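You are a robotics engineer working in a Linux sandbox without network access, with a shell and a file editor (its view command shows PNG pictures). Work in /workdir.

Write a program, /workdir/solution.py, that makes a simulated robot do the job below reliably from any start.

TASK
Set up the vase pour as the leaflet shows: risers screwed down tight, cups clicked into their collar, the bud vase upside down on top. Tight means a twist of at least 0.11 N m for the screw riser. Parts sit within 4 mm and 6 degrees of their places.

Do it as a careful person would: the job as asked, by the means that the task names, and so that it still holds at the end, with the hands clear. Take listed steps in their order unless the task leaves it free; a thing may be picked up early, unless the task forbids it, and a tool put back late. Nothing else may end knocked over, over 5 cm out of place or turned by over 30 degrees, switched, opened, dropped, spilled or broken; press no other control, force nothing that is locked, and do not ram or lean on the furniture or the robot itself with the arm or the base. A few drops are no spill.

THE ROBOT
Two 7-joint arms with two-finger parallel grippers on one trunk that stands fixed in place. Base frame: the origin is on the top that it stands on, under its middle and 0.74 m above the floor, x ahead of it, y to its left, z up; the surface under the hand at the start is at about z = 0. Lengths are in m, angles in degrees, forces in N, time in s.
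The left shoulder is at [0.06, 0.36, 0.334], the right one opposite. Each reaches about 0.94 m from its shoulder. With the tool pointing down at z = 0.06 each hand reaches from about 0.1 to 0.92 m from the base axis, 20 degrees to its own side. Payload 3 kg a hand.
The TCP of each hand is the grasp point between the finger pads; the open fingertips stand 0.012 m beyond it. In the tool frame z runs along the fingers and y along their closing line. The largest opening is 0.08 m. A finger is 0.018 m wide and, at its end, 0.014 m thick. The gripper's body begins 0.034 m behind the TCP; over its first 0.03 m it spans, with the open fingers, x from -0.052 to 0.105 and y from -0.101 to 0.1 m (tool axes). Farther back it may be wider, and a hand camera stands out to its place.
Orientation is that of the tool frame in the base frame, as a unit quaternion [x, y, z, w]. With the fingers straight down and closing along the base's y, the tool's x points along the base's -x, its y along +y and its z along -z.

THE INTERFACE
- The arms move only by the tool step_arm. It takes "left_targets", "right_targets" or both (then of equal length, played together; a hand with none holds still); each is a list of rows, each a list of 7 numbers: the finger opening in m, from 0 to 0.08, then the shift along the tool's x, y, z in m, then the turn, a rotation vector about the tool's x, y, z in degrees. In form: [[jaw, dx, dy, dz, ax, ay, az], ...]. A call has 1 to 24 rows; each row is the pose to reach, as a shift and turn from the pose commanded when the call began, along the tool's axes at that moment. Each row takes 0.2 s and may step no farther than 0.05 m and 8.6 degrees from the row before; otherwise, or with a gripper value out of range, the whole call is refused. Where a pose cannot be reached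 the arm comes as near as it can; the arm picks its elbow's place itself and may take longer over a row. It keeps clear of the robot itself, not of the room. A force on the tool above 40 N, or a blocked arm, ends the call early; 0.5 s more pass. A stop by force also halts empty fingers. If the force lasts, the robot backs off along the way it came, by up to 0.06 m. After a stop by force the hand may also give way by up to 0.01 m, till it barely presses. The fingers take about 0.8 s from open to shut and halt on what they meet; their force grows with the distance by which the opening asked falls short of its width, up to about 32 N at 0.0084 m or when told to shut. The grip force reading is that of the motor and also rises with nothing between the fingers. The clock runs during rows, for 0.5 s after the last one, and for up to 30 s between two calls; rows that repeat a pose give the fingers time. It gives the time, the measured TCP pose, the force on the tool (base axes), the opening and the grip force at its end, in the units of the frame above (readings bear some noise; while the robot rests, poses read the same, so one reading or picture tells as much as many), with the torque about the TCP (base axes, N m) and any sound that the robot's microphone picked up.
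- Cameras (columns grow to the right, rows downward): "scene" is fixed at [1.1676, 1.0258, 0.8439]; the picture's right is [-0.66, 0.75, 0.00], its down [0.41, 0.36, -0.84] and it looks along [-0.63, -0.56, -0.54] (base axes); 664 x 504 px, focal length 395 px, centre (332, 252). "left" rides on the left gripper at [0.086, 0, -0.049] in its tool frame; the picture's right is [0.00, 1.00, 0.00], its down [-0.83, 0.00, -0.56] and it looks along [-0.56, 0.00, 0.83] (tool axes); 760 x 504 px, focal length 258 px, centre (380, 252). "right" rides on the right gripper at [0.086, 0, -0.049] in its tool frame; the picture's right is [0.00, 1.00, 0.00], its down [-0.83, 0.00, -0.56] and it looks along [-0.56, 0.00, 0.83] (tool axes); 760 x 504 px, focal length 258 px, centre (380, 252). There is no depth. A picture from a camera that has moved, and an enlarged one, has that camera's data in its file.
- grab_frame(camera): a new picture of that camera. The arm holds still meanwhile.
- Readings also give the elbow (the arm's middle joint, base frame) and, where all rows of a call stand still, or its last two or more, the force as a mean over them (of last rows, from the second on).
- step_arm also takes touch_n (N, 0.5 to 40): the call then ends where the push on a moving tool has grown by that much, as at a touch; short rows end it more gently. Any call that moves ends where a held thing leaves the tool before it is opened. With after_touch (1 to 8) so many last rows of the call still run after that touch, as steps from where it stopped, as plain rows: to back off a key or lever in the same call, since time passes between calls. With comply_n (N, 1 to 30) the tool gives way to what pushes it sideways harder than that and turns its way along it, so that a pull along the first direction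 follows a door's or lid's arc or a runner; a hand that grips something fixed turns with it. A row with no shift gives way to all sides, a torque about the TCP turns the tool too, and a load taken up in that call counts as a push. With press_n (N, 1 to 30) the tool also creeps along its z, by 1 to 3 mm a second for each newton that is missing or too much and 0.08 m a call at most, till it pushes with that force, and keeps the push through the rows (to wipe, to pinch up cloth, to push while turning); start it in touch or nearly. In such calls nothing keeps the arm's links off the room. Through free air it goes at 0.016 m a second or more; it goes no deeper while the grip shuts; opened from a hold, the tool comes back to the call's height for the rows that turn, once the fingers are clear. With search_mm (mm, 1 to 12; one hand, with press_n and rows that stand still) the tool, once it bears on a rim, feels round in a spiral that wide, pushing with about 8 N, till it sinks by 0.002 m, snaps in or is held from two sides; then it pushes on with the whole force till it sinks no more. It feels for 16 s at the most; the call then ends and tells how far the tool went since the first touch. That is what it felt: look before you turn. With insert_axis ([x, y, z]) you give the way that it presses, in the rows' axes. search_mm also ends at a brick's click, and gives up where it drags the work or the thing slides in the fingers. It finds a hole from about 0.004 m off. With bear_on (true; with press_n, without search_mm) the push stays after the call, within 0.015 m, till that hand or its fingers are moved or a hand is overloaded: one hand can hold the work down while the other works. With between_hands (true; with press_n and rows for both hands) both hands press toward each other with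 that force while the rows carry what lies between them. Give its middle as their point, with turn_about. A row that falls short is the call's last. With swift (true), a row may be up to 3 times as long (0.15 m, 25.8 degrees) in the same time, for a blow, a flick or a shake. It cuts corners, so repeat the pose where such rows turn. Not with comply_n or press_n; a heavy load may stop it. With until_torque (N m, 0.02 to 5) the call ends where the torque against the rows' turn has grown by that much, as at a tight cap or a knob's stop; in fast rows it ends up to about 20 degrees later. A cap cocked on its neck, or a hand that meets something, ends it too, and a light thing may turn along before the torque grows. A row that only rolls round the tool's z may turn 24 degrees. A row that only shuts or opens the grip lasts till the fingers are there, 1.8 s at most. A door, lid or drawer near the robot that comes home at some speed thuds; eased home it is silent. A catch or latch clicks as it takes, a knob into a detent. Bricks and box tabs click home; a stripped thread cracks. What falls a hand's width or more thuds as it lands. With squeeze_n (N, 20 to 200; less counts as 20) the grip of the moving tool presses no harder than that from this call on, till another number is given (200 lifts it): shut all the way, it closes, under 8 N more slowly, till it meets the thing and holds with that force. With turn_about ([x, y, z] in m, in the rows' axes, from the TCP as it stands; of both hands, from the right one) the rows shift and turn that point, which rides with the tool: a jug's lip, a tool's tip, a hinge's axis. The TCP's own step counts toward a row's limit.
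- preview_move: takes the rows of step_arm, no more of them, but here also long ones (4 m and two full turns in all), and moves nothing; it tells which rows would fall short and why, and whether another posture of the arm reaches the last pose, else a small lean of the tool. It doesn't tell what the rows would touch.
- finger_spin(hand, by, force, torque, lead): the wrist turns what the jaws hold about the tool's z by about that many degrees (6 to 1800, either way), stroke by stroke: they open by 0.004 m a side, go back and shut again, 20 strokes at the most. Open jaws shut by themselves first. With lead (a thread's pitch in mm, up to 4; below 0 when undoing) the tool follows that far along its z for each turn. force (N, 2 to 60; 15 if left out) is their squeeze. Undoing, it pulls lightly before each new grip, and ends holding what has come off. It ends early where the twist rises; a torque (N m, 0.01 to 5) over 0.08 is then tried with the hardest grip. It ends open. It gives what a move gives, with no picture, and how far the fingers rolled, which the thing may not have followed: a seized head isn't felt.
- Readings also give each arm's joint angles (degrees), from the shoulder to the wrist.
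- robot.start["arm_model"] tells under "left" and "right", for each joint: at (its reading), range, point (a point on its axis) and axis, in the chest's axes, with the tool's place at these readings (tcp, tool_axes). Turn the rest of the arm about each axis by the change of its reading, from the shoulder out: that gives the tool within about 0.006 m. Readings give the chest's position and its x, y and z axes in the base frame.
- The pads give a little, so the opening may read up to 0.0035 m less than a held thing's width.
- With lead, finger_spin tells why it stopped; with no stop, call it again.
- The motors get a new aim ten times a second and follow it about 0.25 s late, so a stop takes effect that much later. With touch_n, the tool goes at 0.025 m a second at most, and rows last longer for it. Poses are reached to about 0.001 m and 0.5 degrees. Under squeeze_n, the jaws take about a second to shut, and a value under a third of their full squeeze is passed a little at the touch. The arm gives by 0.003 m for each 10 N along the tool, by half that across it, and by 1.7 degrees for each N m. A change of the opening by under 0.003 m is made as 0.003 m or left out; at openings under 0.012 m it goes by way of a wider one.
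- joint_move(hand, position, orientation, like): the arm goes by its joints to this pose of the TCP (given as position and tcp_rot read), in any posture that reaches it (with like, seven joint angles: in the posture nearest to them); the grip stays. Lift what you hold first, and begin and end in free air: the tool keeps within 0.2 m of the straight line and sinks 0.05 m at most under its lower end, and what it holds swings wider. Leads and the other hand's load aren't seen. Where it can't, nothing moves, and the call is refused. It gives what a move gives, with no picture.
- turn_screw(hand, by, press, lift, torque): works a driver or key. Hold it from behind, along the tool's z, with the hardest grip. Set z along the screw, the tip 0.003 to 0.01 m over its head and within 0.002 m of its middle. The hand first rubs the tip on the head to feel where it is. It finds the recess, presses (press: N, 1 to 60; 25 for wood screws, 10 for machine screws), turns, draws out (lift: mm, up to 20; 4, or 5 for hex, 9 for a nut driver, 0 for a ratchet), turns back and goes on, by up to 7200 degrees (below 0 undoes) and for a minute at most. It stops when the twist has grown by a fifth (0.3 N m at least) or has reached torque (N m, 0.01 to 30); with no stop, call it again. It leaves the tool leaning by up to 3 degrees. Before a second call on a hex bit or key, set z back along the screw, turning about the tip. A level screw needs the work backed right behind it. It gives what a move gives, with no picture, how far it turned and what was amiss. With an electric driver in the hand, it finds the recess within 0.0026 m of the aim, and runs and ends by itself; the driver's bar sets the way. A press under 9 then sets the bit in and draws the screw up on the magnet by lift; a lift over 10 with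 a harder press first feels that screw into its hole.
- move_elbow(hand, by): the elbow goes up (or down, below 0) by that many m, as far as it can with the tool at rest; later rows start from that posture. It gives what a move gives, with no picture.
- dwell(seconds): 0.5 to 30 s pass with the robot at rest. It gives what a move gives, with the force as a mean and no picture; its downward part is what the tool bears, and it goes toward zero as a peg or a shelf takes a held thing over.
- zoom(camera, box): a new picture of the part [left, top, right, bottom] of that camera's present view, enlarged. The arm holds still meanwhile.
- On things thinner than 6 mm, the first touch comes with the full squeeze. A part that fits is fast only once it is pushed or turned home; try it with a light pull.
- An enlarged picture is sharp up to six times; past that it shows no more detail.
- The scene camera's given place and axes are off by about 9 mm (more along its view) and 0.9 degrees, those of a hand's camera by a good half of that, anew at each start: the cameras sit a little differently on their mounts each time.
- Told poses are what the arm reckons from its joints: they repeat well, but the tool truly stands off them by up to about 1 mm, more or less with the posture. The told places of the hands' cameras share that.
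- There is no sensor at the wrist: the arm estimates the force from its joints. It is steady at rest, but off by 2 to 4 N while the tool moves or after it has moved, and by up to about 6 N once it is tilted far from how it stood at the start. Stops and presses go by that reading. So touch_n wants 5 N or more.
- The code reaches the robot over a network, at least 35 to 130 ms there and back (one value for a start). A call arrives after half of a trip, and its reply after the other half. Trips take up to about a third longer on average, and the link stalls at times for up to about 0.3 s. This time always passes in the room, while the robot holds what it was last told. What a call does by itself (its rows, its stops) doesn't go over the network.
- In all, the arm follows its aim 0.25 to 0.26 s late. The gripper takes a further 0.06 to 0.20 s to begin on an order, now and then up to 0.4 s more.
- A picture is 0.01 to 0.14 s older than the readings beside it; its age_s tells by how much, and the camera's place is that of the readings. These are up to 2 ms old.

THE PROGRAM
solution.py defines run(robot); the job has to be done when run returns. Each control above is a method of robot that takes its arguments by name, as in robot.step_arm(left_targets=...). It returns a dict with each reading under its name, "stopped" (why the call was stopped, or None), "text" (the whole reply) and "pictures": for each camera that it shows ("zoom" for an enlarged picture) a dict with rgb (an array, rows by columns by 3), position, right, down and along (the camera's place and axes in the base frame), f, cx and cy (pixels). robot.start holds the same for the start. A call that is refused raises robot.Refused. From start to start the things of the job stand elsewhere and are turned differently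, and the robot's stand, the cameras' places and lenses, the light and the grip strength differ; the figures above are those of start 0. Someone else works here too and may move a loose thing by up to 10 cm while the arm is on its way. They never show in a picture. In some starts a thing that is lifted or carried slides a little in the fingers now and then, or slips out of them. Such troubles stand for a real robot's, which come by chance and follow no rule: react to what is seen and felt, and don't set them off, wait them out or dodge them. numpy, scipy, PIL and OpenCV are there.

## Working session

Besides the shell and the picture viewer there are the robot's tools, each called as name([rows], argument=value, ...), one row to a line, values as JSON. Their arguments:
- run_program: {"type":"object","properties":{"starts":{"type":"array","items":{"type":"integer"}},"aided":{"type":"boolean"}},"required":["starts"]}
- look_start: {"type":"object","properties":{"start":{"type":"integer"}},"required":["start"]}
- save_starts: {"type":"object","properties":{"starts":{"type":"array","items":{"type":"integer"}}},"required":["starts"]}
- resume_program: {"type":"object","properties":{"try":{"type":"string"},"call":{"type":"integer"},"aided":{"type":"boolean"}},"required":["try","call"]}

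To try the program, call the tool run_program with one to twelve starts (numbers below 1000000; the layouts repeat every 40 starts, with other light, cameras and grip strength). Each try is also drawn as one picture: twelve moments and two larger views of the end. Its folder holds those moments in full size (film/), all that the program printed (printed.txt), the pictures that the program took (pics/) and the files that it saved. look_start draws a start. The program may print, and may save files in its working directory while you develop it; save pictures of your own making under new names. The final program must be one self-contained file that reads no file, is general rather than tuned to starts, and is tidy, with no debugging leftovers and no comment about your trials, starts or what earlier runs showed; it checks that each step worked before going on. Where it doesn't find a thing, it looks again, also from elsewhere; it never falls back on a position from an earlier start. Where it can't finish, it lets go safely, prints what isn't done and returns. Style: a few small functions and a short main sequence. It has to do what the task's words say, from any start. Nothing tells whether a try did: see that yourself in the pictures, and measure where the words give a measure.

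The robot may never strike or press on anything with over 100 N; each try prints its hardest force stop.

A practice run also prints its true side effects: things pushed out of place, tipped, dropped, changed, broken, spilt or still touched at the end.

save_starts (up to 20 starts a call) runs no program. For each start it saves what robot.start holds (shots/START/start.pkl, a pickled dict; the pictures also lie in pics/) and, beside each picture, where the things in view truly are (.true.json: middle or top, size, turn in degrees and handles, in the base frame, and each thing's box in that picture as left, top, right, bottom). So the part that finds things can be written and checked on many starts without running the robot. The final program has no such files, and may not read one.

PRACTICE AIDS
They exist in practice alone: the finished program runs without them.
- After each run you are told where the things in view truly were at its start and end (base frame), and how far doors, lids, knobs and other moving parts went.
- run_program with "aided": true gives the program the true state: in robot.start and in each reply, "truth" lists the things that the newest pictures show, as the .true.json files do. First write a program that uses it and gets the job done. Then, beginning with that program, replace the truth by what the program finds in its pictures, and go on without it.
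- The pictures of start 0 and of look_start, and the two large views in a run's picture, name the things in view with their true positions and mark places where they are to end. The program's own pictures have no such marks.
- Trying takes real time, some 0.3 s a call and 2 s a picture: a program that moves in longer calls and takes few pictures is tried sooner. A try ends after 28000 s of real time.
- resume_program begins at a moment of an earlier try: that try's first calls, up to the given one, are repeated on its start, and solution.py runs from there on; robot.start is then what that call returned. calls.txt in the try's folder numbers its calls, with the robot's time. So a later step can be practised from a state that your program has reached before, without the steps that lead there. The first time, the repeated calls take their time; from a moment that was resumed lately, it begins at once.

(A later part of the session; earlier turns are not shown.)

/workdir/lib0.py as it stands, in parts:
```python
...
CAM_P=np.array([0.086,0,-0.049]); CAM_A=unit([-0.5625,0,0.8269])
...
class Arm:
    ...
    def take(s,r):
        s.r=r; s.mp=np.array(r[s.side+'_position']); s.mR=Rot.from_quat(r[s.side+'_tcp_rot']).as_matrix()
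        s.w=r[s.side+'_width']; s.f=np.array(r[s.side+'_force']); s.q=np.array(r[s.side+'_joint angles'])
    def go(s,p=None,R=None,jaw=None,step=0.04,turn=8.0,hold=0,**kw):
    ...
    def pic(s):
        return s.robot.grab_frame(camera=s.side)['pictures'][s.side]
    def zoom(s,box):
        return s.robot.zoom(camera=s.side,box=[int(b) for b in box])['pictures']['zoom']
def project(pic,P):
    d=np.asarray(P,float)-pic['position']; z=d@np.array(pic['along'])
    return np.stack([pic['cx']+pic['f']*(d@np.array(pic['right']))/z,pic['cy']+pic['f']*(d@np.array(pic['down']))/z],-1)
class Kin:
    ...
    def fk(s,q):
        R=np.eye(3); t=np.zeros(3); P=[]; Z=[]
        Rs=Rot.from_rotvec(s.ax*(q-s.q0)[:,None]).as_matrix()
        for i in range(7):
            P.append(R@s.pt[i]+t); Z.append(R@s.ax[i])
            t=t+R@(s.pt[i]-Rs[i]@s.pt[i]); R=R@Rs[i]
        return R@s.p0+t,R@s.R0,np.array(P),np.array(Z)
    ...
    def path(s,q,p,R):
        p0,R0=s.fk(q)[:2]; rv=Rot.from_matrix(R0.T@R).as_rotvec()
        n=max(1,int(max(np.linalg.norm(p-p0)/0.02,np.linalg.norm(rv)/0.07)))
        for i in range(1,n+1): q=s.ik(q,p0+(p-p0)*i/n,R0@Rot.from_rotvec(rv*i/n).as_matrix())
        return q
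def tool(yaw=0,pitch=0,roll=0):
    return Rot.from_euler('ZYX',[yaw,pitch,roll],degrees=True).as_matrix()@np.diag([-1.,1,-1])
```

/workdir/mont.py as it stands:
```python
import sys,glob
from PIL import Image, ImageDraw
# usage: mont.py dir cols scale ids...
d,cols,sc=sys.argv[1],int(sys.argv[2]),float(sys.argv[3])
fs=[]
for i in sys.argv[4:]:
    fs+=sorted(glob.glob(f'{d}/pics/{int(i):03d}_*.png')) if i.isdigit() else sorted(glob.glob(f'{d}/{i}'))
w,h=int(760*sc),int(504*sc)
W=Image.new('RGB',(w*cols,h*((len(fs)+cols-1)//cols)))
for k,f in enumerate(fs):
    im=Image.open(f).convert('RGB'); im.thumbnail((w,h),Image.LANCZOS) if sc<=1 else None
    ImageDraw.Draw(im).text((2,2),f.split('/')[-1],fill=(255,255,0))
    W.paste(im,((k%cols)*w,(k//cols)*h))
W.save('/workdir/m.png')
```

View /workdir/m.png

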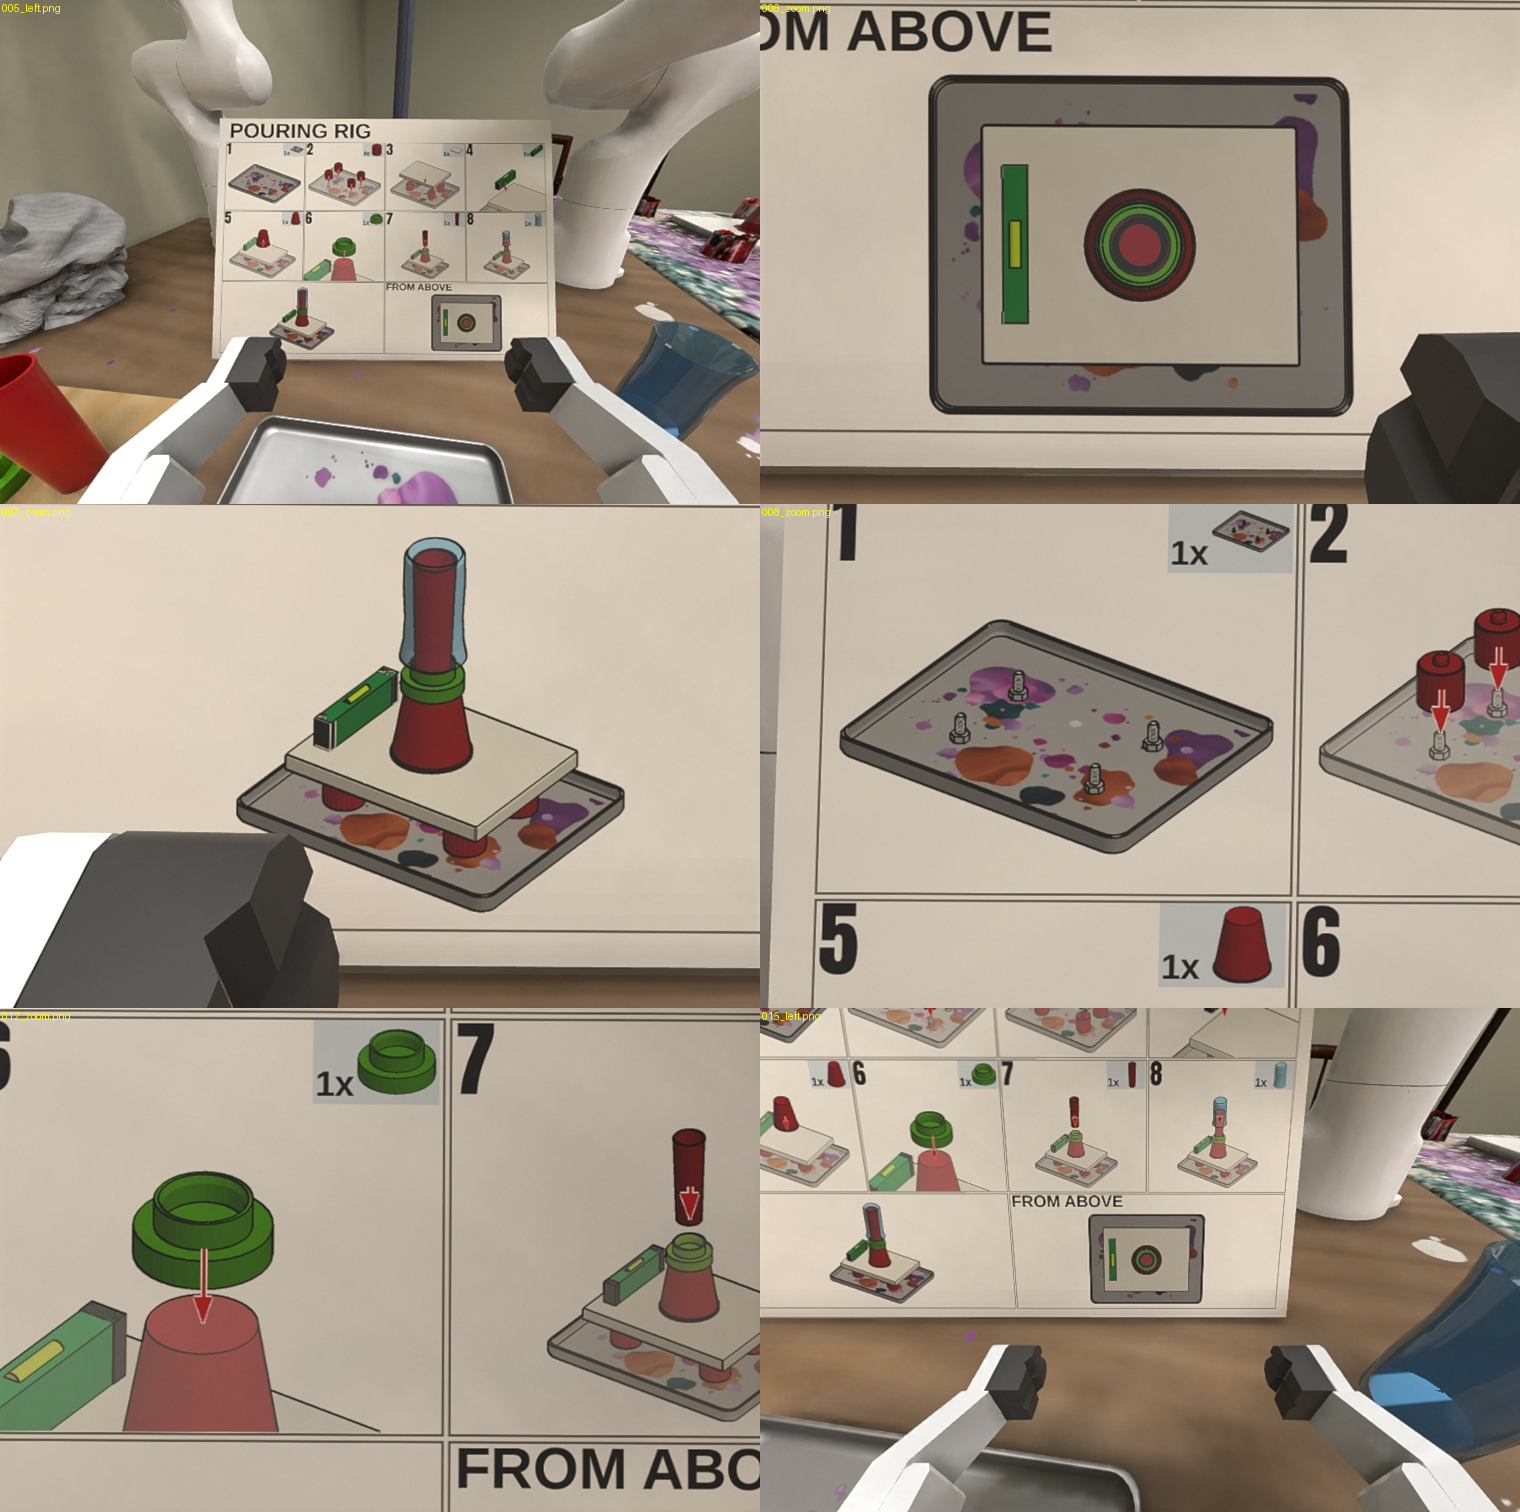

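```bash
cd /workdir; python3 mont.py runs/005_start2 3 0.8 20 22 25 28 29 30 32 33 34 35 36 37 42 43 9
```

```text
(no output)
```

View /workdir/m.png

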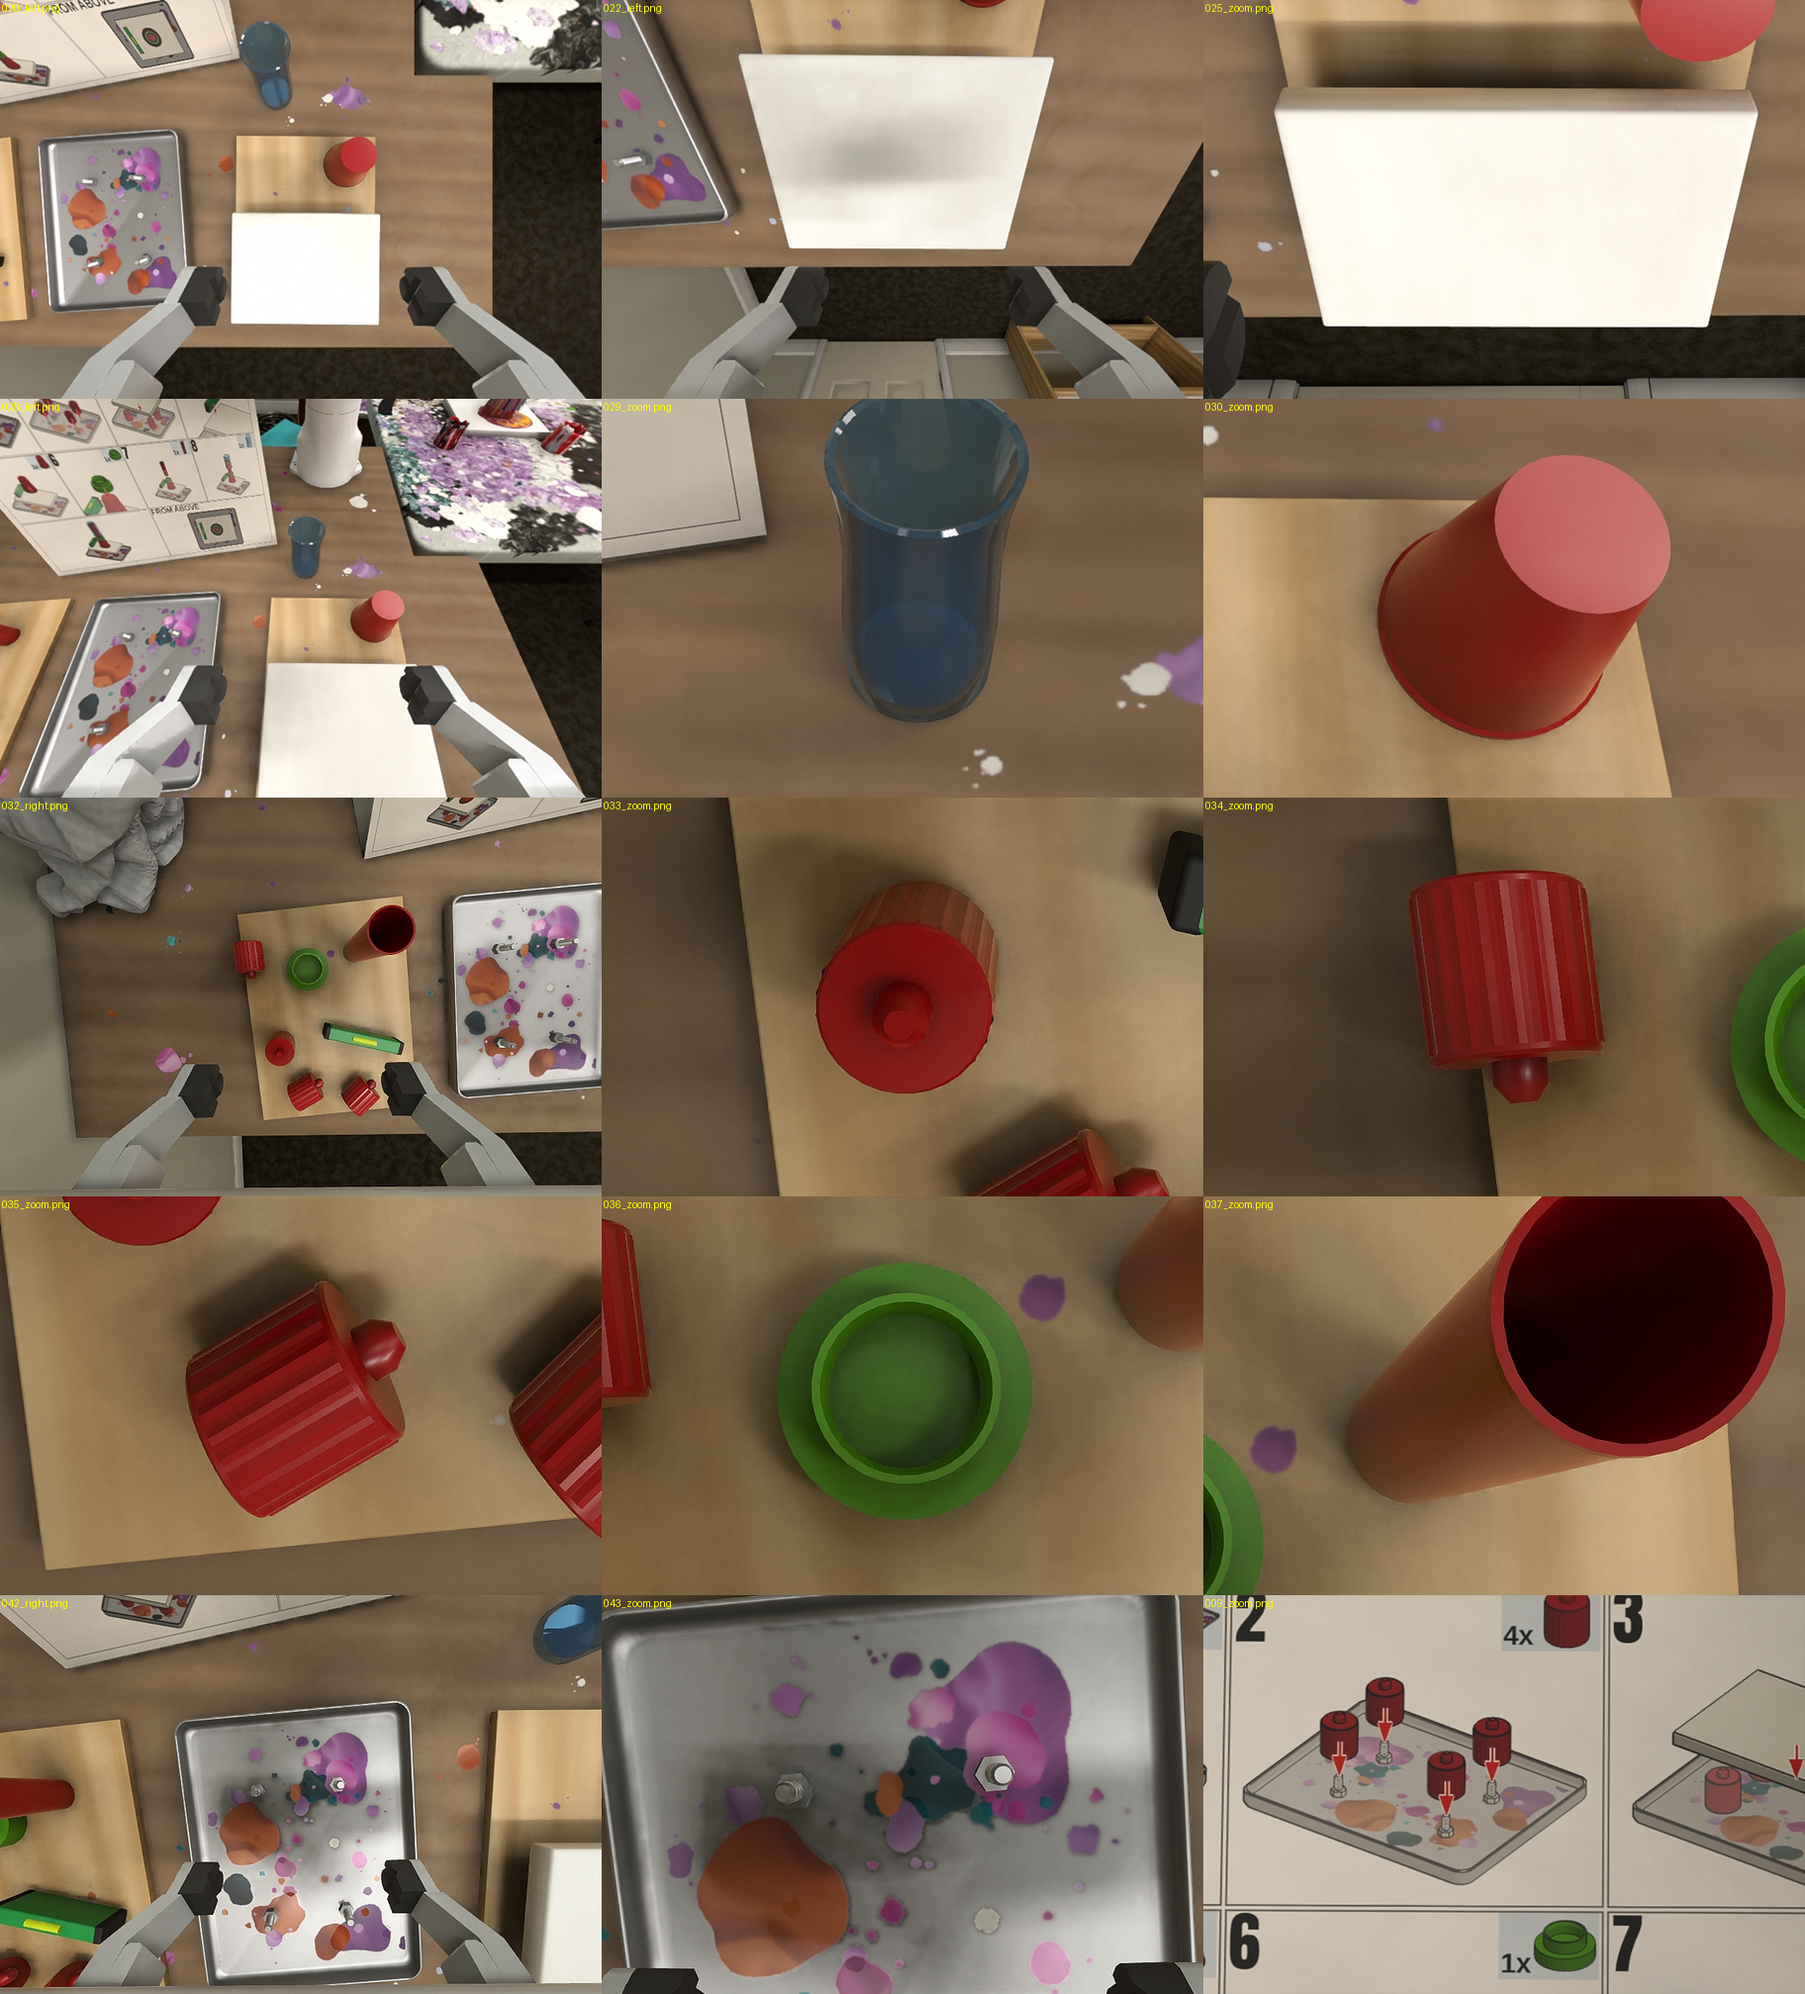

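```bash
cd /workdir; cat lib0.py > solution.py; cat >> solution.py <<'E'
def run(robot):
    L=Arm(robot,'left'); Rr=Arm(robot,'right')
    L.go([0.55,0.3,0.25],tool(-90,0))
    Rr.go([0.55,-0.1,0.25],tool(90,-50))
    def z(P,w):
        u=project(p,P); Rr.zoom([u[0]-w,u[1]-w*504/760,u[0]+w,u[1]+w*504/760])
    p=Rr.pic(); z([0.55,0.3,0.32],140)
    L.go(jaw=0.017,hold=4); z([0.55,0.3,0.32],140)
    L.go([0.55,0.3,0.25],tool(0,0)); z([0.55,0.3,0.32],140)
    L.go([0.55,0.45,0.35],tool(0,0))
    Rr.go([0.63,0.1,0.09],tool(90,-30))
    p=Rr.pic(); z([0.634,0.3,0.03],100)
    print(Rr.r['text'])
    for c in ('scene',):
        p=robot.grab_frame(camera='scene')['pictures']['scene']; u=project(p,[0.634,0.35,0.03]); robot.zoom(camera='scene',box=[int(u[0]-60),int(u[1]-45),int(u[0]+60),int(u[1]+45)])
E
```

```text
(no output)
```

run_program(starts=[3])

```text
start 3: the program ran to its end; ended at 16 s after 14 calls; force stops 0; side effects: none; picture: runs/006_start3/film.png
truly, at the start (base frame, m): drip pan middle [0.56, 0.06, 0.014], turned 90.0 degrees; white canvas middle [0.625, 0.354, 0.045], turned 89.0 degrees; pocket level middle [0.703, -0.217, 0.023], turned 128.0 degrees; wide cup middle [0.458, 0.293, 0.047], turned 174.0 degrees; bud vase middle [0.332, 0.343, 0.028], turned -166.0 degrees; screw riser middle [0.648, -0.109, 0.021], turned 173.0 degrees; screw riser middle [0.562, -0.228, 0.026], turned 45.0 degrees; screw riser middle [0.624, -0.244, 0.026], turned -103.0 degrees; screw riser middle [0.7, -0.315, 0.026], turned 8.0 degrees; cup collar middle [0.534, -0.309, 0.022], turned 96.0 degrees; slim cup middle [0.55, -0.143, 0.026], turned 47.0 degrees; parts board middle [0.575, 0.355, 0.025], turned 89.0 degrees; parts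 board middle [0.601, -0.241, 0.005], turned 96.0 degrees; leaflet middle [0.267, -0.043, 0.133], turned 80.0 degrees; paint-stained t-shirt middle [0.34, -0.485, 0.054], its own corners (two of the hem, then the upper outer ends) [[0.319, -0.579, 0.002], [0.323, -0.542, 0.001], [0.418, -0.583, 0.021], [0.356, -0.58, 0.002]], the middle of its top edge [0.339, -0.436, 0.099], 12% lying open
truly, at the end (base frame, m): drip pan middle [0.56, 0.06, 0.014], turned 90.0 degrees; white canvas middle [0.625, 0.354, 0.045], turned 89.0 degrees; pocket level middle [0.703, -0.217, 0.023], turned 128.0 degrees; wide cup middle [0.458, 0.293, 0.047], turned 174.0 degrees; bud vase middle [0.332, 0.343, 0.028], turned -166.0 degrees; screw riser middle [0.648, -0.109, 0.021], turned 173.0 degrees; screw riser middle [0.562, -0.228, 0.026], turned 45.0 degrees; screw riser middle [0.624, -0.244, 0.026], turned -103.0 degrees; screw riser middle [0.7, -0.315, 0.026], turned 8.0 degrees; cup collar middle [0.534, -0.309, 0.022], turned 96.0 degrees; slim cup middle [0.55, -0.143, 0.026], turned 47.0 degrees; parts board middle [0.575, 0.355, 0.025], turned 89.0 degrees; parts board middle [0.601, -0.241, 0.005], turned 96.0 degrees; leaflet middle [0.267, -0.043, 0.133], turned 80.0 degrees
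clock: 15.5
left_position: [0.5498, 0.4504, 0.3503]
left_tcp_rot: [-0.001, 1.0, -0.001, 0.0]
left_force: [0.2, -1.8, -0.3]
left_wrist_torque: [0.17, -0.08, -0.03]
left_width: 0.0175
left_finger_force: 0.0
left_joint angles: [35.8, -12.9, -43.8, 126.2, -9.8, 63.6, -2.7]
left_elbow: [0.083, 0.4139, 0.6551]
right_position: [0.6302, 0.0995, 0.0902]
right_tcp_rot: [-0.683, 0.683, 0.182, 0.182]
right_force: [2.9, -0.6, 1.5]
right_wrist_torque: [-0.09, 0.21, 0.05]
right_width: 0.0799
right_finger_force: 0.0
right_joint angles: [34.1, 44.9, 3.0, 93.0, 44.8, 31.6, -90.7]
right_elbow: [0.291, -0.1981, 0.5002]
right joints allow a turn about the tool's z of: [220.0, -170.0]
chest position: [-0.0001, 0.0, 0.334]
chest axes: [[1.0, 0.0002, 0.0], [-0.0002, 1.0, 0.0], [0.0, 0.0, 1.0]]
```

```bash
cd /workdir; ls runs/006_start3/pics/*.png | xargs -n1 basename | tr '\n' ' '; python3 mont.py runs/006_start3 2 1 'pics/*zoom.png' 'pics/01*right.png'
```

```text
000_left.png 000_right.png 000_scene.png 004_right.png 005_zoom.png 007_zoom.png 010_zoom.png 013_right.png 014_zoom.png 015_scene.png 016_zoom.png 
```

View /workdir/m.png

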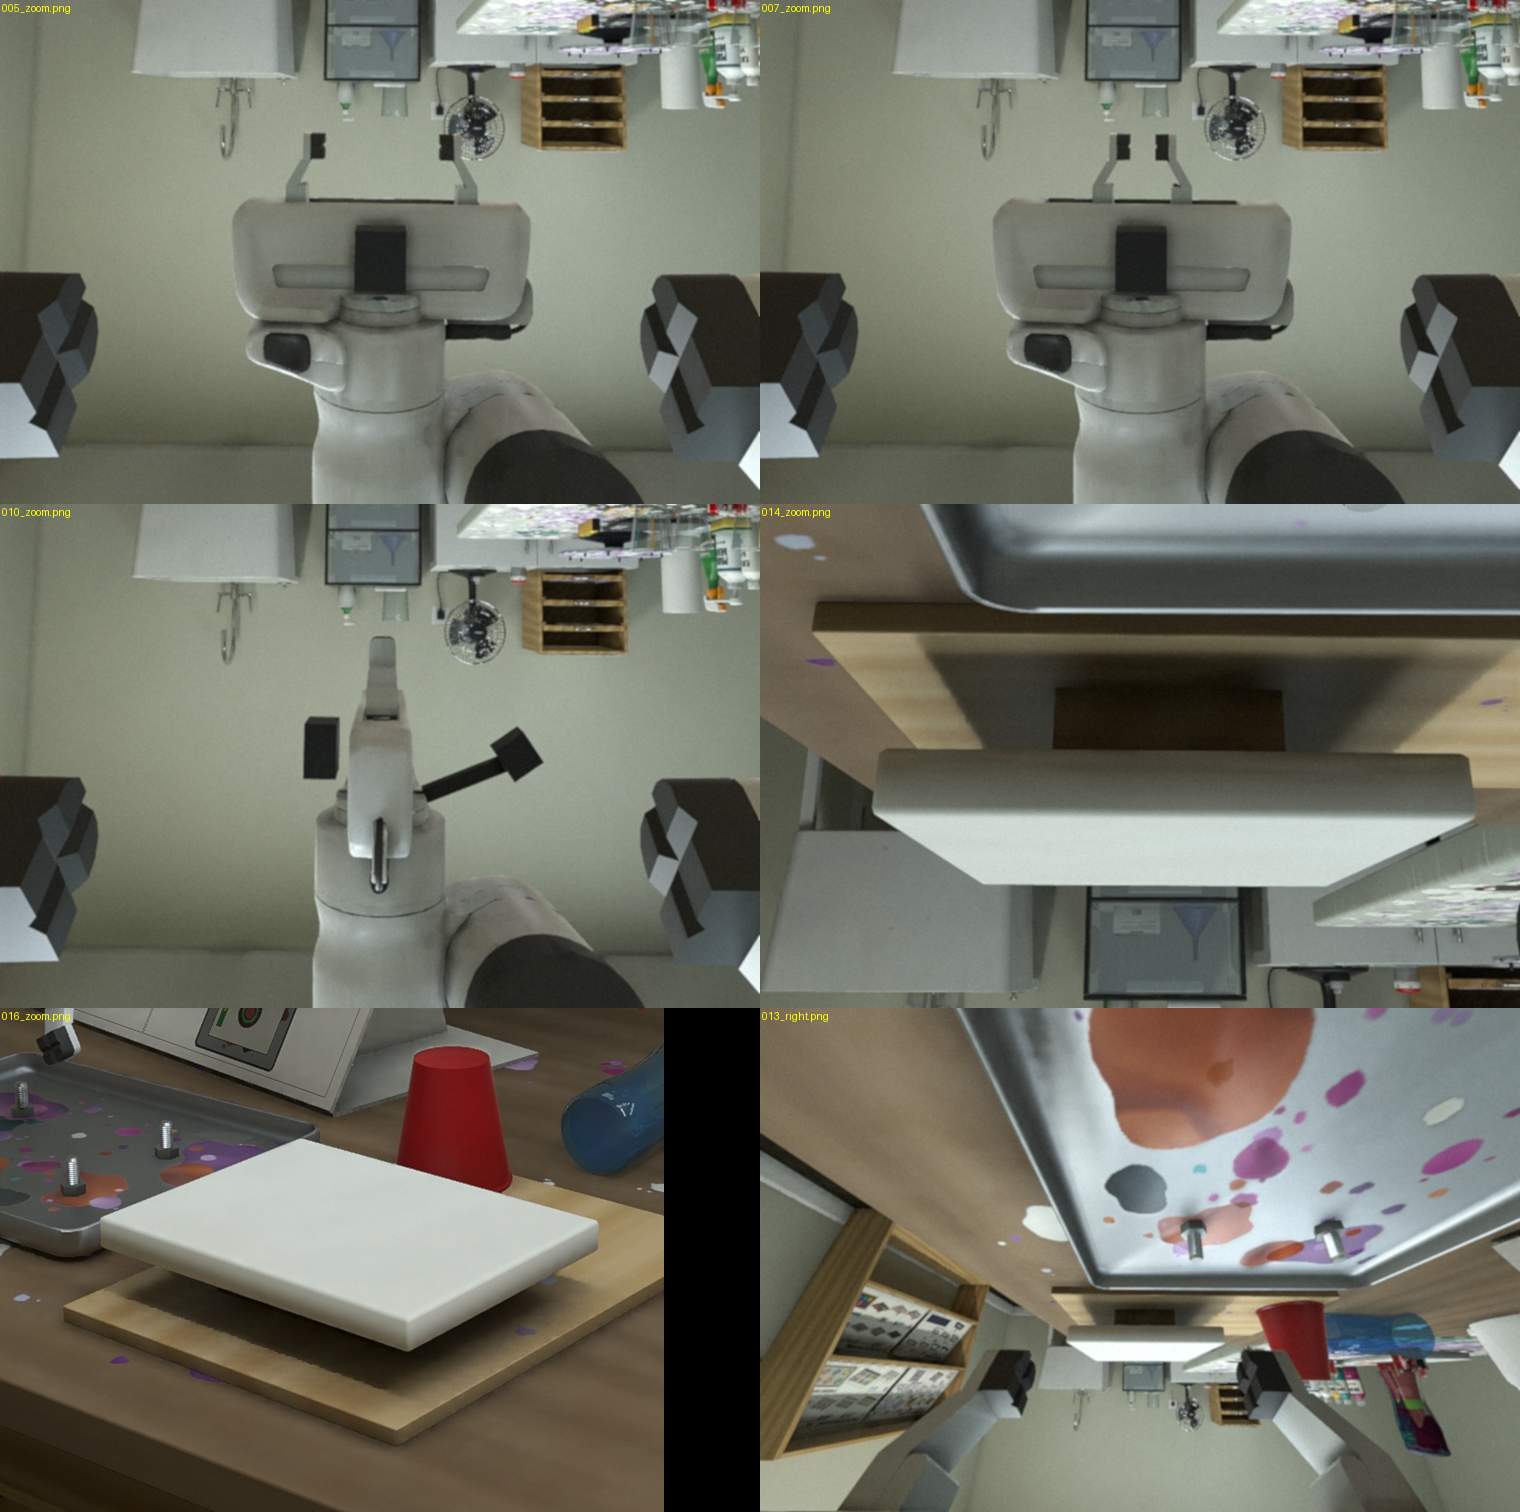

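```bash
cd /workdir; cat >> lib0.py <<'E'
def cam_pose(at,yaw,pitch,dist):
    R=tool(yaw,pitch); eye=np.asarray(at,float)-dist*(R@CAM_A)
    return eye-R@CAM_P,R
def natural(K,p,R,yaw):
    q=K.q0.copy()
    p0,R0=K.fk(q)[:2]
    q=K.path(q,p,R0)
    for y in np.linspace(0,yaw,4)[1:]:
        dq=K.path(q,p,tool(y,0)); q=dq
    return K.path(q,p,R)
E
cat lib0.py > solution.py; cat >> solution.py <<'E'
def run(robot):
    log=[]
    A={s:Arm(robot,s) for s in('left','right')}; K={s:Kin(robot.start,s) for s in A}
    f=open('log.txt','w')
    def jm(s,p,R,yaw):
        q=natural(K[s],p,R,yaw)
        t=A[s].r['clock']
        r=robot.joint_move(hand=s,position=list(map(float,p)),orientation=list(map(float,Rot.from_matrix(R).as_quat())),like=list(map(float,np.degrees(q))))
        A[s].take(r); A[s].p,A[s].R=np.array(p),R
        print(s,np.round(np.degrees(q),1),A[s].q,np.round((A[s].mp-p)*1000,1),round(r['clock']-t,1),r['stopped'],file=f)
    for s,o,g in(('right','left',1),('left','right',-1)):
        jm(o,np.array([0.45,0.45*g,0.33]),tool(0,0),0)
        for at,yaw,pitch,d in (([0.55,-0.28*g,0],0,25,0.36),([0.55,-0.15*g,0],0,25,0.36),([0.54,0,0],0,25,0.36),([0.54,0,0],0,50,0.33),([0.54,0,0],60*g,0,0.36),([0.54,0,0],120*g,30,0.3),([0.54,0,0],180*g,30,0.3),([0.54,0,0],60*g,30,0.26)):
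            p,R=cam_pose(at,yaw,pitch,d); jm(s,p,R,yaw); log.append((s,A[s].pic()))
    pickle.dump(log,open('views.pkl','wb'))
E
```

```text
(no output)
```

run_program(starts=[1,4,9], aided=true)

```text
start 1: the program crashed; ended at 6 s after 8 calls; force stops 0; side effects: none; picture: runs/007_start1/film.png
truly, at the start (base frame, m): drip pan middle [0.457, 0.027, 0.014], turned -167.0 degrees; white canvas middle [0.497, 0.344, 0.045], turned 88.0 degrees; pocket level middle [0.532, -0.183, 0.023], turned -169.0 degrees; wide cup middle [0.356, 0.268, 0.047], turned -174.0 degrees; bud vase middle [0.334, 0.379, 0.061], turned 11.0 degrees; screw riser middle [0.592, -0.302, 0.026], turned 114.0 degrees; screw riser middle [0.585, -0.244, 0.032], turned 101.0 degrees; screw riser middle [0.526, -0.332, 0.032], turned 101.0 degrees; screw riser middle [0.418, -0.185, 0.026], turned 2.0 degrees; cup collar middle [0.454, -0.391, 0.021], turned -75.0 degrees; slim cup middle [0.438, -0.266, 0.026], turned 77.0 degrees; parts board middle [0.478, -0.27, 0.005], turned 101.0 degrees; parts board middle [0.447, 0.346, 0.025], turned 88.0 degrees; leaflet middle [0.163, -0.047, 0.133], turned 88.0 degrees; paint-stained t-shirt middle [0.24, -0.535, 0.054], its own corners (two of the hem, then the upper outer ends) [[0.219, -0.629, 0.002], [0.223, -0.592, 0.001], [0.318, -0.634, 0.021], [0.256, -0.63, 0.002]], the middle of its top edge [0.239, -0.486, 0.099], 12% lying open
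truly, at the end (base frame, m): drip pan middle [0.457, 0.027, 0.014], turned -167.0 degrees; white canvas middle [0.497, 0.344, 0.045], turned 88.0 degrees; pocket level middle [0.532, -0.183, 0.023], turned -169.0 degrees; wide cup middle [0.356, 0.268, 0.047], turned -174.0 degrees; bud vase middle [0.334, 0.379, 0.061], turned 11.0 degrees; screw riser middle [0.592, -0.302, 0.026], turned 114.0 degrees; screw riser middle [0.585, -0.244, 0.032], turned 101.0 degrees; screw riser middle [0.526, -0.332, 0.032], turned 101.0 degrees; screw riser middle [0.418, -0.185, 0.026], turned 2.0 degrees; cup collar middle [0.454, -0.391, 0.021], turned -75.0 degrees; slim cup middle [0.438, -0.266, 0.026], turned 77.0 degrees; parts board middle [0.447, 0.346, 0.025], turned 88.0 degrees; parts board middle [0.478, -0.27, 0.005], turned 101.0 degrees; leaflet middle [0.163, -0.047, 0.133], turned 88.0 degrees
Traceback (most recent call last):
  File "solution.py", line 93, in run
    p,R=cam_pose(at,yaw,pitch,d); jm(s,p,R,yaw); log.append((s,A[s].pic()))
                                  ~~^^^^^^^^^^^
  File "solution.py", line 87, in jm
    r=robot.joint_move(hand=s,position=list(map(float,p)),orientation=list(map(float,Rot.from_matrix(R).as_quat())),like=list(map(float,np.degrees(q))))
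Refused: 1058.132471246035 is not a number from -1000 to 1000

start 4: the program crashed; ended at 6 s after 8 calls; force stops 0; side effects: none; picture: runs/007_start4/film.png
truly, at the start (base frame, m): drip pan middle [0.546, 0.072, 0.014], turned 94.0 degrees; white canvas middle [0.639, 0.385, 0.045], turned 93.0 degrees; pocket level middle [0.694, -0.209, 0.023], turned 18.0 degrees; wide cup middle [0.377, 0.446, 0.038], turned 143.0 degrees; bud vase middle [0.455, 0.306, 0.061], turned -67.0 degrees; screw riser middle [0.695, -0.283, 0.026], turned 120.0 degrees; screw riser middle [0.634, -0.303, 0.026], turned 149.0 degrees; screw riser middle [0.56, -0.235, 0.026], turned 163.0 degrees; screw riser middle [0.598, -0.089, 0.017], turned -72.0 degrees; cup collar middle [0.671, -0.13, 0.022], turned 17.0 degrees; slim cup middle [0.539, -0.164, 0.026], turned -123.0 degrees; parts board middle [0.583, -0.241, 0.005], turned 106.0 degrees; parts board middle [0.589, 0.383, 0.025], turned 93.0 degrees; paint-stained t-shirt middle [0.34, -0.485, 0.054], its own corners (two of the hem, then the upper outer ends) [[0.319, -0.579, 0.002], [0.323, -0.542, 0.001], [0.418, -0.584, 0.021], [0.356, -0.58, 0.002]], the middle of its top edge [0.339, -0.436, 0.099], 12% lying open; leaflet middle [0.237, 0.014, 0.133], turned 95.0 degrees
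truly, at the end (base frame, m): drip pan middle [0.546, 0.072, 0.014], turned 94.0 degrees; white canvas middle [0.639, 0.385, 0.045], turned 93.0 degrees; pocket level middle [0.694, -0.209, 0.023], turned 18.0 degrees; wide cup middle [0.377, 0.446, 0.038], turned 143.0 degrees; bud vase middle [0.455, 0.306, 0.061], turned -67.0 degrees; screw riser middle [0.695, -0.283, 0.026], turned 120.0 degrees; screw riser middle [0.634, -0.303, 0.026], turned 149.0 degrees; screw riser middle [0.56, -0.235, 0.026], turned 163.0 degrees; screw riser middle [0.598, -0.089, 0.017], turned -72.0 degrees; cup collar middle [0.671, -0.13, 0.022], turned 17.0 degrees; slim cup middle [0.539, -0.164, 0.026], turned -123.0 degrees; leaflet middle [0.237, 0.014, 0.133], turned 95.0 degrees; parts board middle [0.589, 0.383, 0.025], turned 93.0 degrees; parts board middle [0.583, -0.241, 0.005], turned 106.0 degrees
Traceback (most recent call last):
  File "solution.py", line 93, in run
    p,R=cam_pose(at,yaw,pitch,d); jm(s,p,R,yaw); log.append((s,A[s].pic()))
                                  ~~^^^^^^^^^^^
  File "solution.py", line 87, in jm
    r=robot.joint_move(hand=s,position=list(map(float,p)),orientation=list(map(float,Rot.from_matrix(R).as_quat())),like=list(map(float,np.degrees(q))))
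Refused: -2378.556658060171 is not a number from -1000 to 1000

start 9: the program crashed; ended at 8 s after 8 calls; force stops 0; side effects: none; picture: runs/007_start9/film.png
truly, at the start (base frame, m): drip pan middle [0.596, 0.05, 0.014], turned -5.0 degrees; white canvas middle [0.635, 0.353, 0.045], turned 92.0 degrees; pocket level middle [0.698, -0.162, 0.023], turned 14.0 degrees; wide cup middle [0.464, 0.488, 0.042], turned -1.0 degrees; bud vase middle [0.478, 0.24, 0.061], turned -143.0 degrees; screw riser middle [0.679, -0.296, 0.032], turned 93.0 degrees; screw riser middle [0.64, -0.243, 0.026], turned -51.0 degrees; screw riser middle [0.621, -0.314, 0.026], turned -91.0 degrees; screw riser middle [0.622, -0.104, 0.022], turned 165.0 degrees; cup collar middle [0.51, -0.349, 0.021], turned 14.0 degrees; slim cup middle [0.516, -0.225, 0.026], turned 28.0 degrees; parts board middle [0.565, -0.232, 0.005], turned 93.0 degrees; leaflet middle [0.256, 0.11, 0.133], turned 88.0 degrees; parts board middle [0.585, 0.351, 0.025], turned 92.0 degrees; paint-stained t-shirt middle [0.34, -0.485, 0.054], its own corners (two of the hem, then the upper outer ends) [[0.319, -0.579, 0.002], [0.323, -0.542, 0.001], [0.418, -0.583, 0.021], [0.356, -0.58, 0.002]], the middle of its top edge [0.339, -0.436, 0.099], 12% lying open
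truly, at the end (base frame, m): drip pan middle [0.596, 0.05, 0.014], turned -5.0 degrees; white canvas middle [0.635, 0.353, 0.045], turned 92.0 degrees; pocket level middle [0.698, -0.162, 0.023], turned 14.0 degrees; wide cup middle [0.464, 0.488, 0.042], turned -1.0 degrees; bud vase middle [0.478, 0.24, 0.061], turned -143.0 degrees; screw riser middle [0.679, -0.296, 0.032], turned 93.0 degrees; screw riser middle [0.64, -0.243, 0.026], turned -51.0 degrees; screw riser middle [0.621, -0.314, 0.026], turned -91.0 degrees; screw riser middle [0.622, -0.104, 0.022], turned 165.0 degrees; cup collar middle [0.51, -0.349, 0.021], turned 14.0 degrees; slim cup middle [0.516, -0.225, 0.026], turned 28.0 degrees; leaflet middle [0.256, 0.11, 0.133], turned 88.0 degrees; parts board middle [0.565, -0.232, 0.005], turned 93.0 degrees; parts board middle [0.585, 0.351, 0.025], turned 92.0 degrees
Traceback (most recent call last):
  File "solution.py", line 93, in run
    p,R=cam_pose(at,yaw,pitch,d); jm(s,p,R,yaw); log.append((s,A[s].pic()))
                                  ~~^^^^^^^^^^^
  File "solution.py", line 87, in jm
    r=robot.joint_move(hand=s,position=list(map(float,p)),orientation=list(map(float,Rot.from_matrix(R).as_quat())),like=list(map(float,np.degrees(q))))
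Refused: 2928.8838671876797 is not a number from -1000 to 1000
```

```bash
mkdir -p /workdir/src; cd /workdir; cat > src/a_geom.py <<'E'
"""Builds the pouring rig of the leaflet: risers, canvas, level, wide cup, collar, slim cup, vase."""
from dataclasses import dataclass, field, replace

import cv2
import numpy as np
from scipy.ndimage import map_coordinates
from scipy.optimize import least_squares
from scipy.spatial.transform import Rotation

X, Y, Z = np.eye(3)
OPEN = 0.08


class Trouble(Exception):
    """A step did not work out."""


# ---------------------------------------------------------------- geometry

def unit(v):
    v = np.asarray(v, float)
    return v / (np.linalg.norm(v, axis=-1, keepdims=True) + 1e-12)


def turn(axis, degrees):
    return Rotation.from_rotvec(unit(axis) * np.radians(degrees)).as_matrix()


def heading(degrees):
    return turn(Z, degrees) @ X


def bearing(v):
    return np.degrees(np.arctan2(v[1], v[0]))


def angle(a, b):
    return np.degrees(np.arccos(np.clip(unit(a) @ unit(b), -1, 1)))


def wrap(degrees, period=360):
    return (degrees + period / 2) % period - period / 2


def axes(z, x=None):
    """A rotation whose z axis is z and whose x axis is as near to x as can be."""
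    z = unit(z)
    x = np.eye(3)[np.argmin(np.abs(z))] if x is None else x
    x = unit(x - z * (x @ z))
    return np.column_stack([x, np.cross(z, x), z])


def pose(p=(0, 0, 0), rot=np.eye(3)):
    T = np.eye(4)
    T[:3, :3], T[:3, 3] = rot, p
    return T


def shifted(T, by):
    return pose(T[:3, 3] + by, T[:3, :3])


def apply(T, points):
    return np.asarray(points) @ T[:3, :3].T + T[:3, 3]


def inverse(T):
    return pose(-T[:3, :3].T @ T[:3, 3], T[:3, :3].T)


def nudge(v):
    """The small motion given by three shifts and a rotation vector."""
    return pose(v[:3], Rotation.from_rotvec(v[3:6]).as_matrix())


def downward(yaw, pitch=0):
    """Fingers down; at yaw 0 the camera looks ahead, and pitch swings it back."""
    return turn(Z, yaw) @ turn(Y, pitch) @ np.diag([-1.0, 1.0, -1.0])


def line(A, B, step, degrees):
    """Evenly spaced poses from A (left out) to B."""
    shift = B[:3, 3] - A[:3, 3]
    spin = Rotation.from_matrix(A[:3, :3].T @ B[:3, :3]).as_rotvec()
    n = max(1, int(np.ceil(max(np.linalg.norm(shift) / step, np.degrees(np.linalg.norm(spin)) / degrees))))
    return [pose(A[:3, 3] + shift * t, A[:3, :3] @ Rotation.from_rotvec(spin * t).as_matrix())
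            for t in np.arange(1, n + 1) / n]


E
cat > src/b_kin.py <<'E'
# ---------------------------------------------------------------- arm kinematics

class Chain:
    """One arm's kinematics, for a batch of postures at a time."""

    def __init__(self, start, side):
        model = start["arm_model"][side]
        chest = pose(start["chest position"], np.transpose(start["chest axes"]))
        self.zero, self.limits = np.radians(model["at"]), np.radians(model["range"])
        self.points, self.axes = apply(chest, model["point"]), unit(model["axis"]) @ chest[:3, :3].T
        tool = Rotation.from_matrix(np.transpose(model["tool_axes"])).as_matrix()
        self.tool = chest @ pose(model["tcp"], tool)
        self.cross = np.array([np.cross(np.eye(3), a) for a in self.axes])

    def forward(self, q):
        """Tool poses, and a point and the direction of every joint's axis."""
        rot, shift = np.broadcast_to(np.eye(3), (len(q), 3, 3)), np.zeros((len(q), 3))
        points, directions = [], []
        for point, axis, K, a in zip(self.points, self.axes, self.cross, (q - self.zero).T[:, :, None, None]):
            points.append(rot @ point + shift)
            directions.append(rot @ axis)
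            rot = rot @ (np.eye(3) + np.sin(a) * K + (1 - np.cos(a)) * (K @ K))
            shift = points[-1] - rot @ point
        T = np.tile(np.eye(4), (len(q), 1, 1))
        T[:, :3, :3], T[:, :3, 3] = rot, shift
        return T @ self.tool, np.stack(points, 1), np.stack(directions, 1)

    def solve(self, q, goal, rounds, free=np.ones(7)):
        """Least joint motion toward goal, as the arm itself does it. Gives postures and which arrived."""
        for _ in range(rounds):
            T, points, directions = self.forward(q)
            spin = Rotation.from_matrix(goal[..., :3, :3] @ T[:, :3, :3].transpose(0, 2, 1)).as_rotvec()
            error = np.hstack([goal[..., :3, 3] - T[:, :3, 3], spin])
            if np.abs(error).max() < 2e-4:
                break
            J = np.concatenate([np.cross(directions, T[:, None, :3, 3] - points), directions], 2) * free[:, None]
            step = (J @ np.linalg.solve(J.transpose(0, 2, 1) @ J + 1e-4 * np.eye(6), error[..., None]))[..., 0]
            q = q + step / np.maximum(1, np.abs(step).max(1, keepdims=True) / 0.4)
        return q, np.abs(error).max(1) < 1e-3

    def room(self, q):
        """Degrees left to the nearest joint limit or to a stretched elbow."""
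        margin = np.minimum(q - self.limits[:, 0], self.limits[:, 1] - q).min(-1)
        return np.minimum(np.degrees(margin), np.degrees(q[..., 3]) - 35)

    def postures(self, goal):
        """Elbow-up postures that reach goal, the most comfortable first."""
        swivel = np.radians([0, 20, -20, 40, -40, 65, -65])
        q = np.tile(np.radians([0, 15, 0, 110, 0, 60, 0]), (len(swivel), 1))
        wrist = goal[:3, 3] - 0.23 * goal[:3, 2] - self.points[0]
        q[:, 0], q[:, 2] = np.arctan2(wrist[1], wrist[0]) * self.axes[0, 2] - swivel, swivel
        have = self.forward(q[:1])[0][0]
        twist = Rotation.from_matrix(have[:3, :3].T @ goal[:3, :3]).as_quat()
        q[:, 6] += 2 * np.arctan2(twist[2], twist[3]) * np.sign(self.axes[6] @ self.tool[:3, 2])
        q, arrived = self.solve(q, goal, 25, np.array([1.0, 1, 0, 1, 1, 1, 1]))
        middle = self.limits.mean(1)
        q = middle + wrap(q - middle, 2 * np.pi)
        score = np.minimum(self.room(q), 30) - 0.15 * np.degrees(np.abs(swivel)) - 0.05 * np.degrees(np.abs(q[:, 4]))
        return [q[i] for i in np.argsort(-score) if arrived[i] and self.room(q[i]) > 8]

    def follow(self, q, poses):
        """The postures that the arm passes through along poses, or None if it cannot follow them."""
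        path = []
        for T in poses:
            ahead, arrived = self.solve(q[None], T, 6)
            if not arrived[0] or self.room(ahead[0]) < 5 or np.abs(ahead[0] - q).max() > 0.5:
                return None
            q = ahead[0]
            path.append(q)
        return np.array(path)


E
cat > t.py <<'E'
import pickle,time
exec(open('src/a_geom.py').read()+open('src/b_kin.py').read())
np.set_printoptions(precision=1,suppress=True,linewidth=150)
st=pickle.load(open('shots/0/start.pkl','rb'))
CAM_P=np.array([0.086,0,-0.049]); CAM_A=unit([-0.5625,0,0.8269])
def cam_pose(at,yaw,pitch,dist):
    R=downward(yaw,pitch); return pose(np.asarray(at,float)-dist*(R@CAM_A)-R@CAM_P,R)
for s,g in (('right',1),('left',-1)):
    K=Chain(st,s)
    for at,yaw,pitch,d in (([0.55,-0.28*g,0],0,25,0.36),([0.54,0,0],0,25,0.36),([0.50,0,0],30*g,45,0.3),([0.54,0,0],60*g,0,0.36),([0.54,0,0],120*g,30,0.3),([0.54,0,0],200*g,30,0.3),([0.54,0,0],210*g,55,0.3),([0.54,0,0],-40*g,30,0.3),([0.54,0,0],60*g,30,0.26)):
        t=time.time(); T=cam_pose(at,yaw,pitch,d); P=K.postures(T)
        print(s,yaw,pitch,T[:3,3]*100,len(P),np.degrees(P[0]) if P else None,round(time.time()-t,3))
E
python3 t.py
```

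```text
right 0 25 [ 55.  -28.   27.5] 7 [  8.    9.5   0.  112.5   3.4  82.9   6.8] 0.003
right 0 25 [54.   0.  27.5] 7 [32.5 24.9  0.  90.6 13.2 86.  29.1] 0.003
right 30 45 [57.1  4.1 19.9] 0 None 0.008
right 60 0 [ 48.2 -10.1  24.9] 7 [ 31.6  -2.6   0.  135.    0.   47.6 -28.4] 0.002
right 120 30 [52.6  2.4 21.4] 7 [ 47.   22.4   0.  106.5 -32.   64.5 -55.5] 0.002
right 200 30 [51.4 -1.  21.4] 7 [  33.7    8.1    0.   136.5  -47.9    9.2 -120.6] 0.003
right 210 55 [44.  -5.8 18.2] 0 None 0.004
right -40 30 [56.1 -1.8 21.4] 7 [ 26.8  24.3   0.  103.1  29.7  68.3  51.8] 0.002
right 60 30 [55.5  2.7 17.4] 7 [ 41.   42.3   0.   77.3  -9.4  89.1 -16.4] 0.002
left 0 25 [55.  28.  27.5] 7 [  7.9   9.5   0.  112.5   3.4  82.8   6.8] 0.001
left 0 25 [54.   0.  27.5] 7 [32.5 24.9  0.  90.7 13.2 86.  29.1] 0.002
left -30 45 [57.1 -4.1 19.9] 0 None 0.008
left -60 0 [48.2 10.1 24.9] 7 [ 31.5  -2.6   0.  135.    0.   47.6 -28.4] 0.001
left -120 30 [52.6 -2.4 21.4] 7 [ 47.   22.4   0.  106.6 -32.   64.5 -55.5] 0.002
left -200 30 [51.4  1.  21.4] 7 [  33.7    8.     0.   136.5  -47.9    9.2 -120.6] 0.003
left -210 55 [44.   5.8 18.2] 0 None 0.004
left 40 30 [56.1  1.8 21.4] 7 [ 26.8  24.3   0.  103.1  29.7  68.3  51.8] 0.002
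left -60 30 [55.5 -2.7 17.4] 7 [ 41.   42.2   0.   77.3  -9.4  89.1 -16.4] 0.002
```

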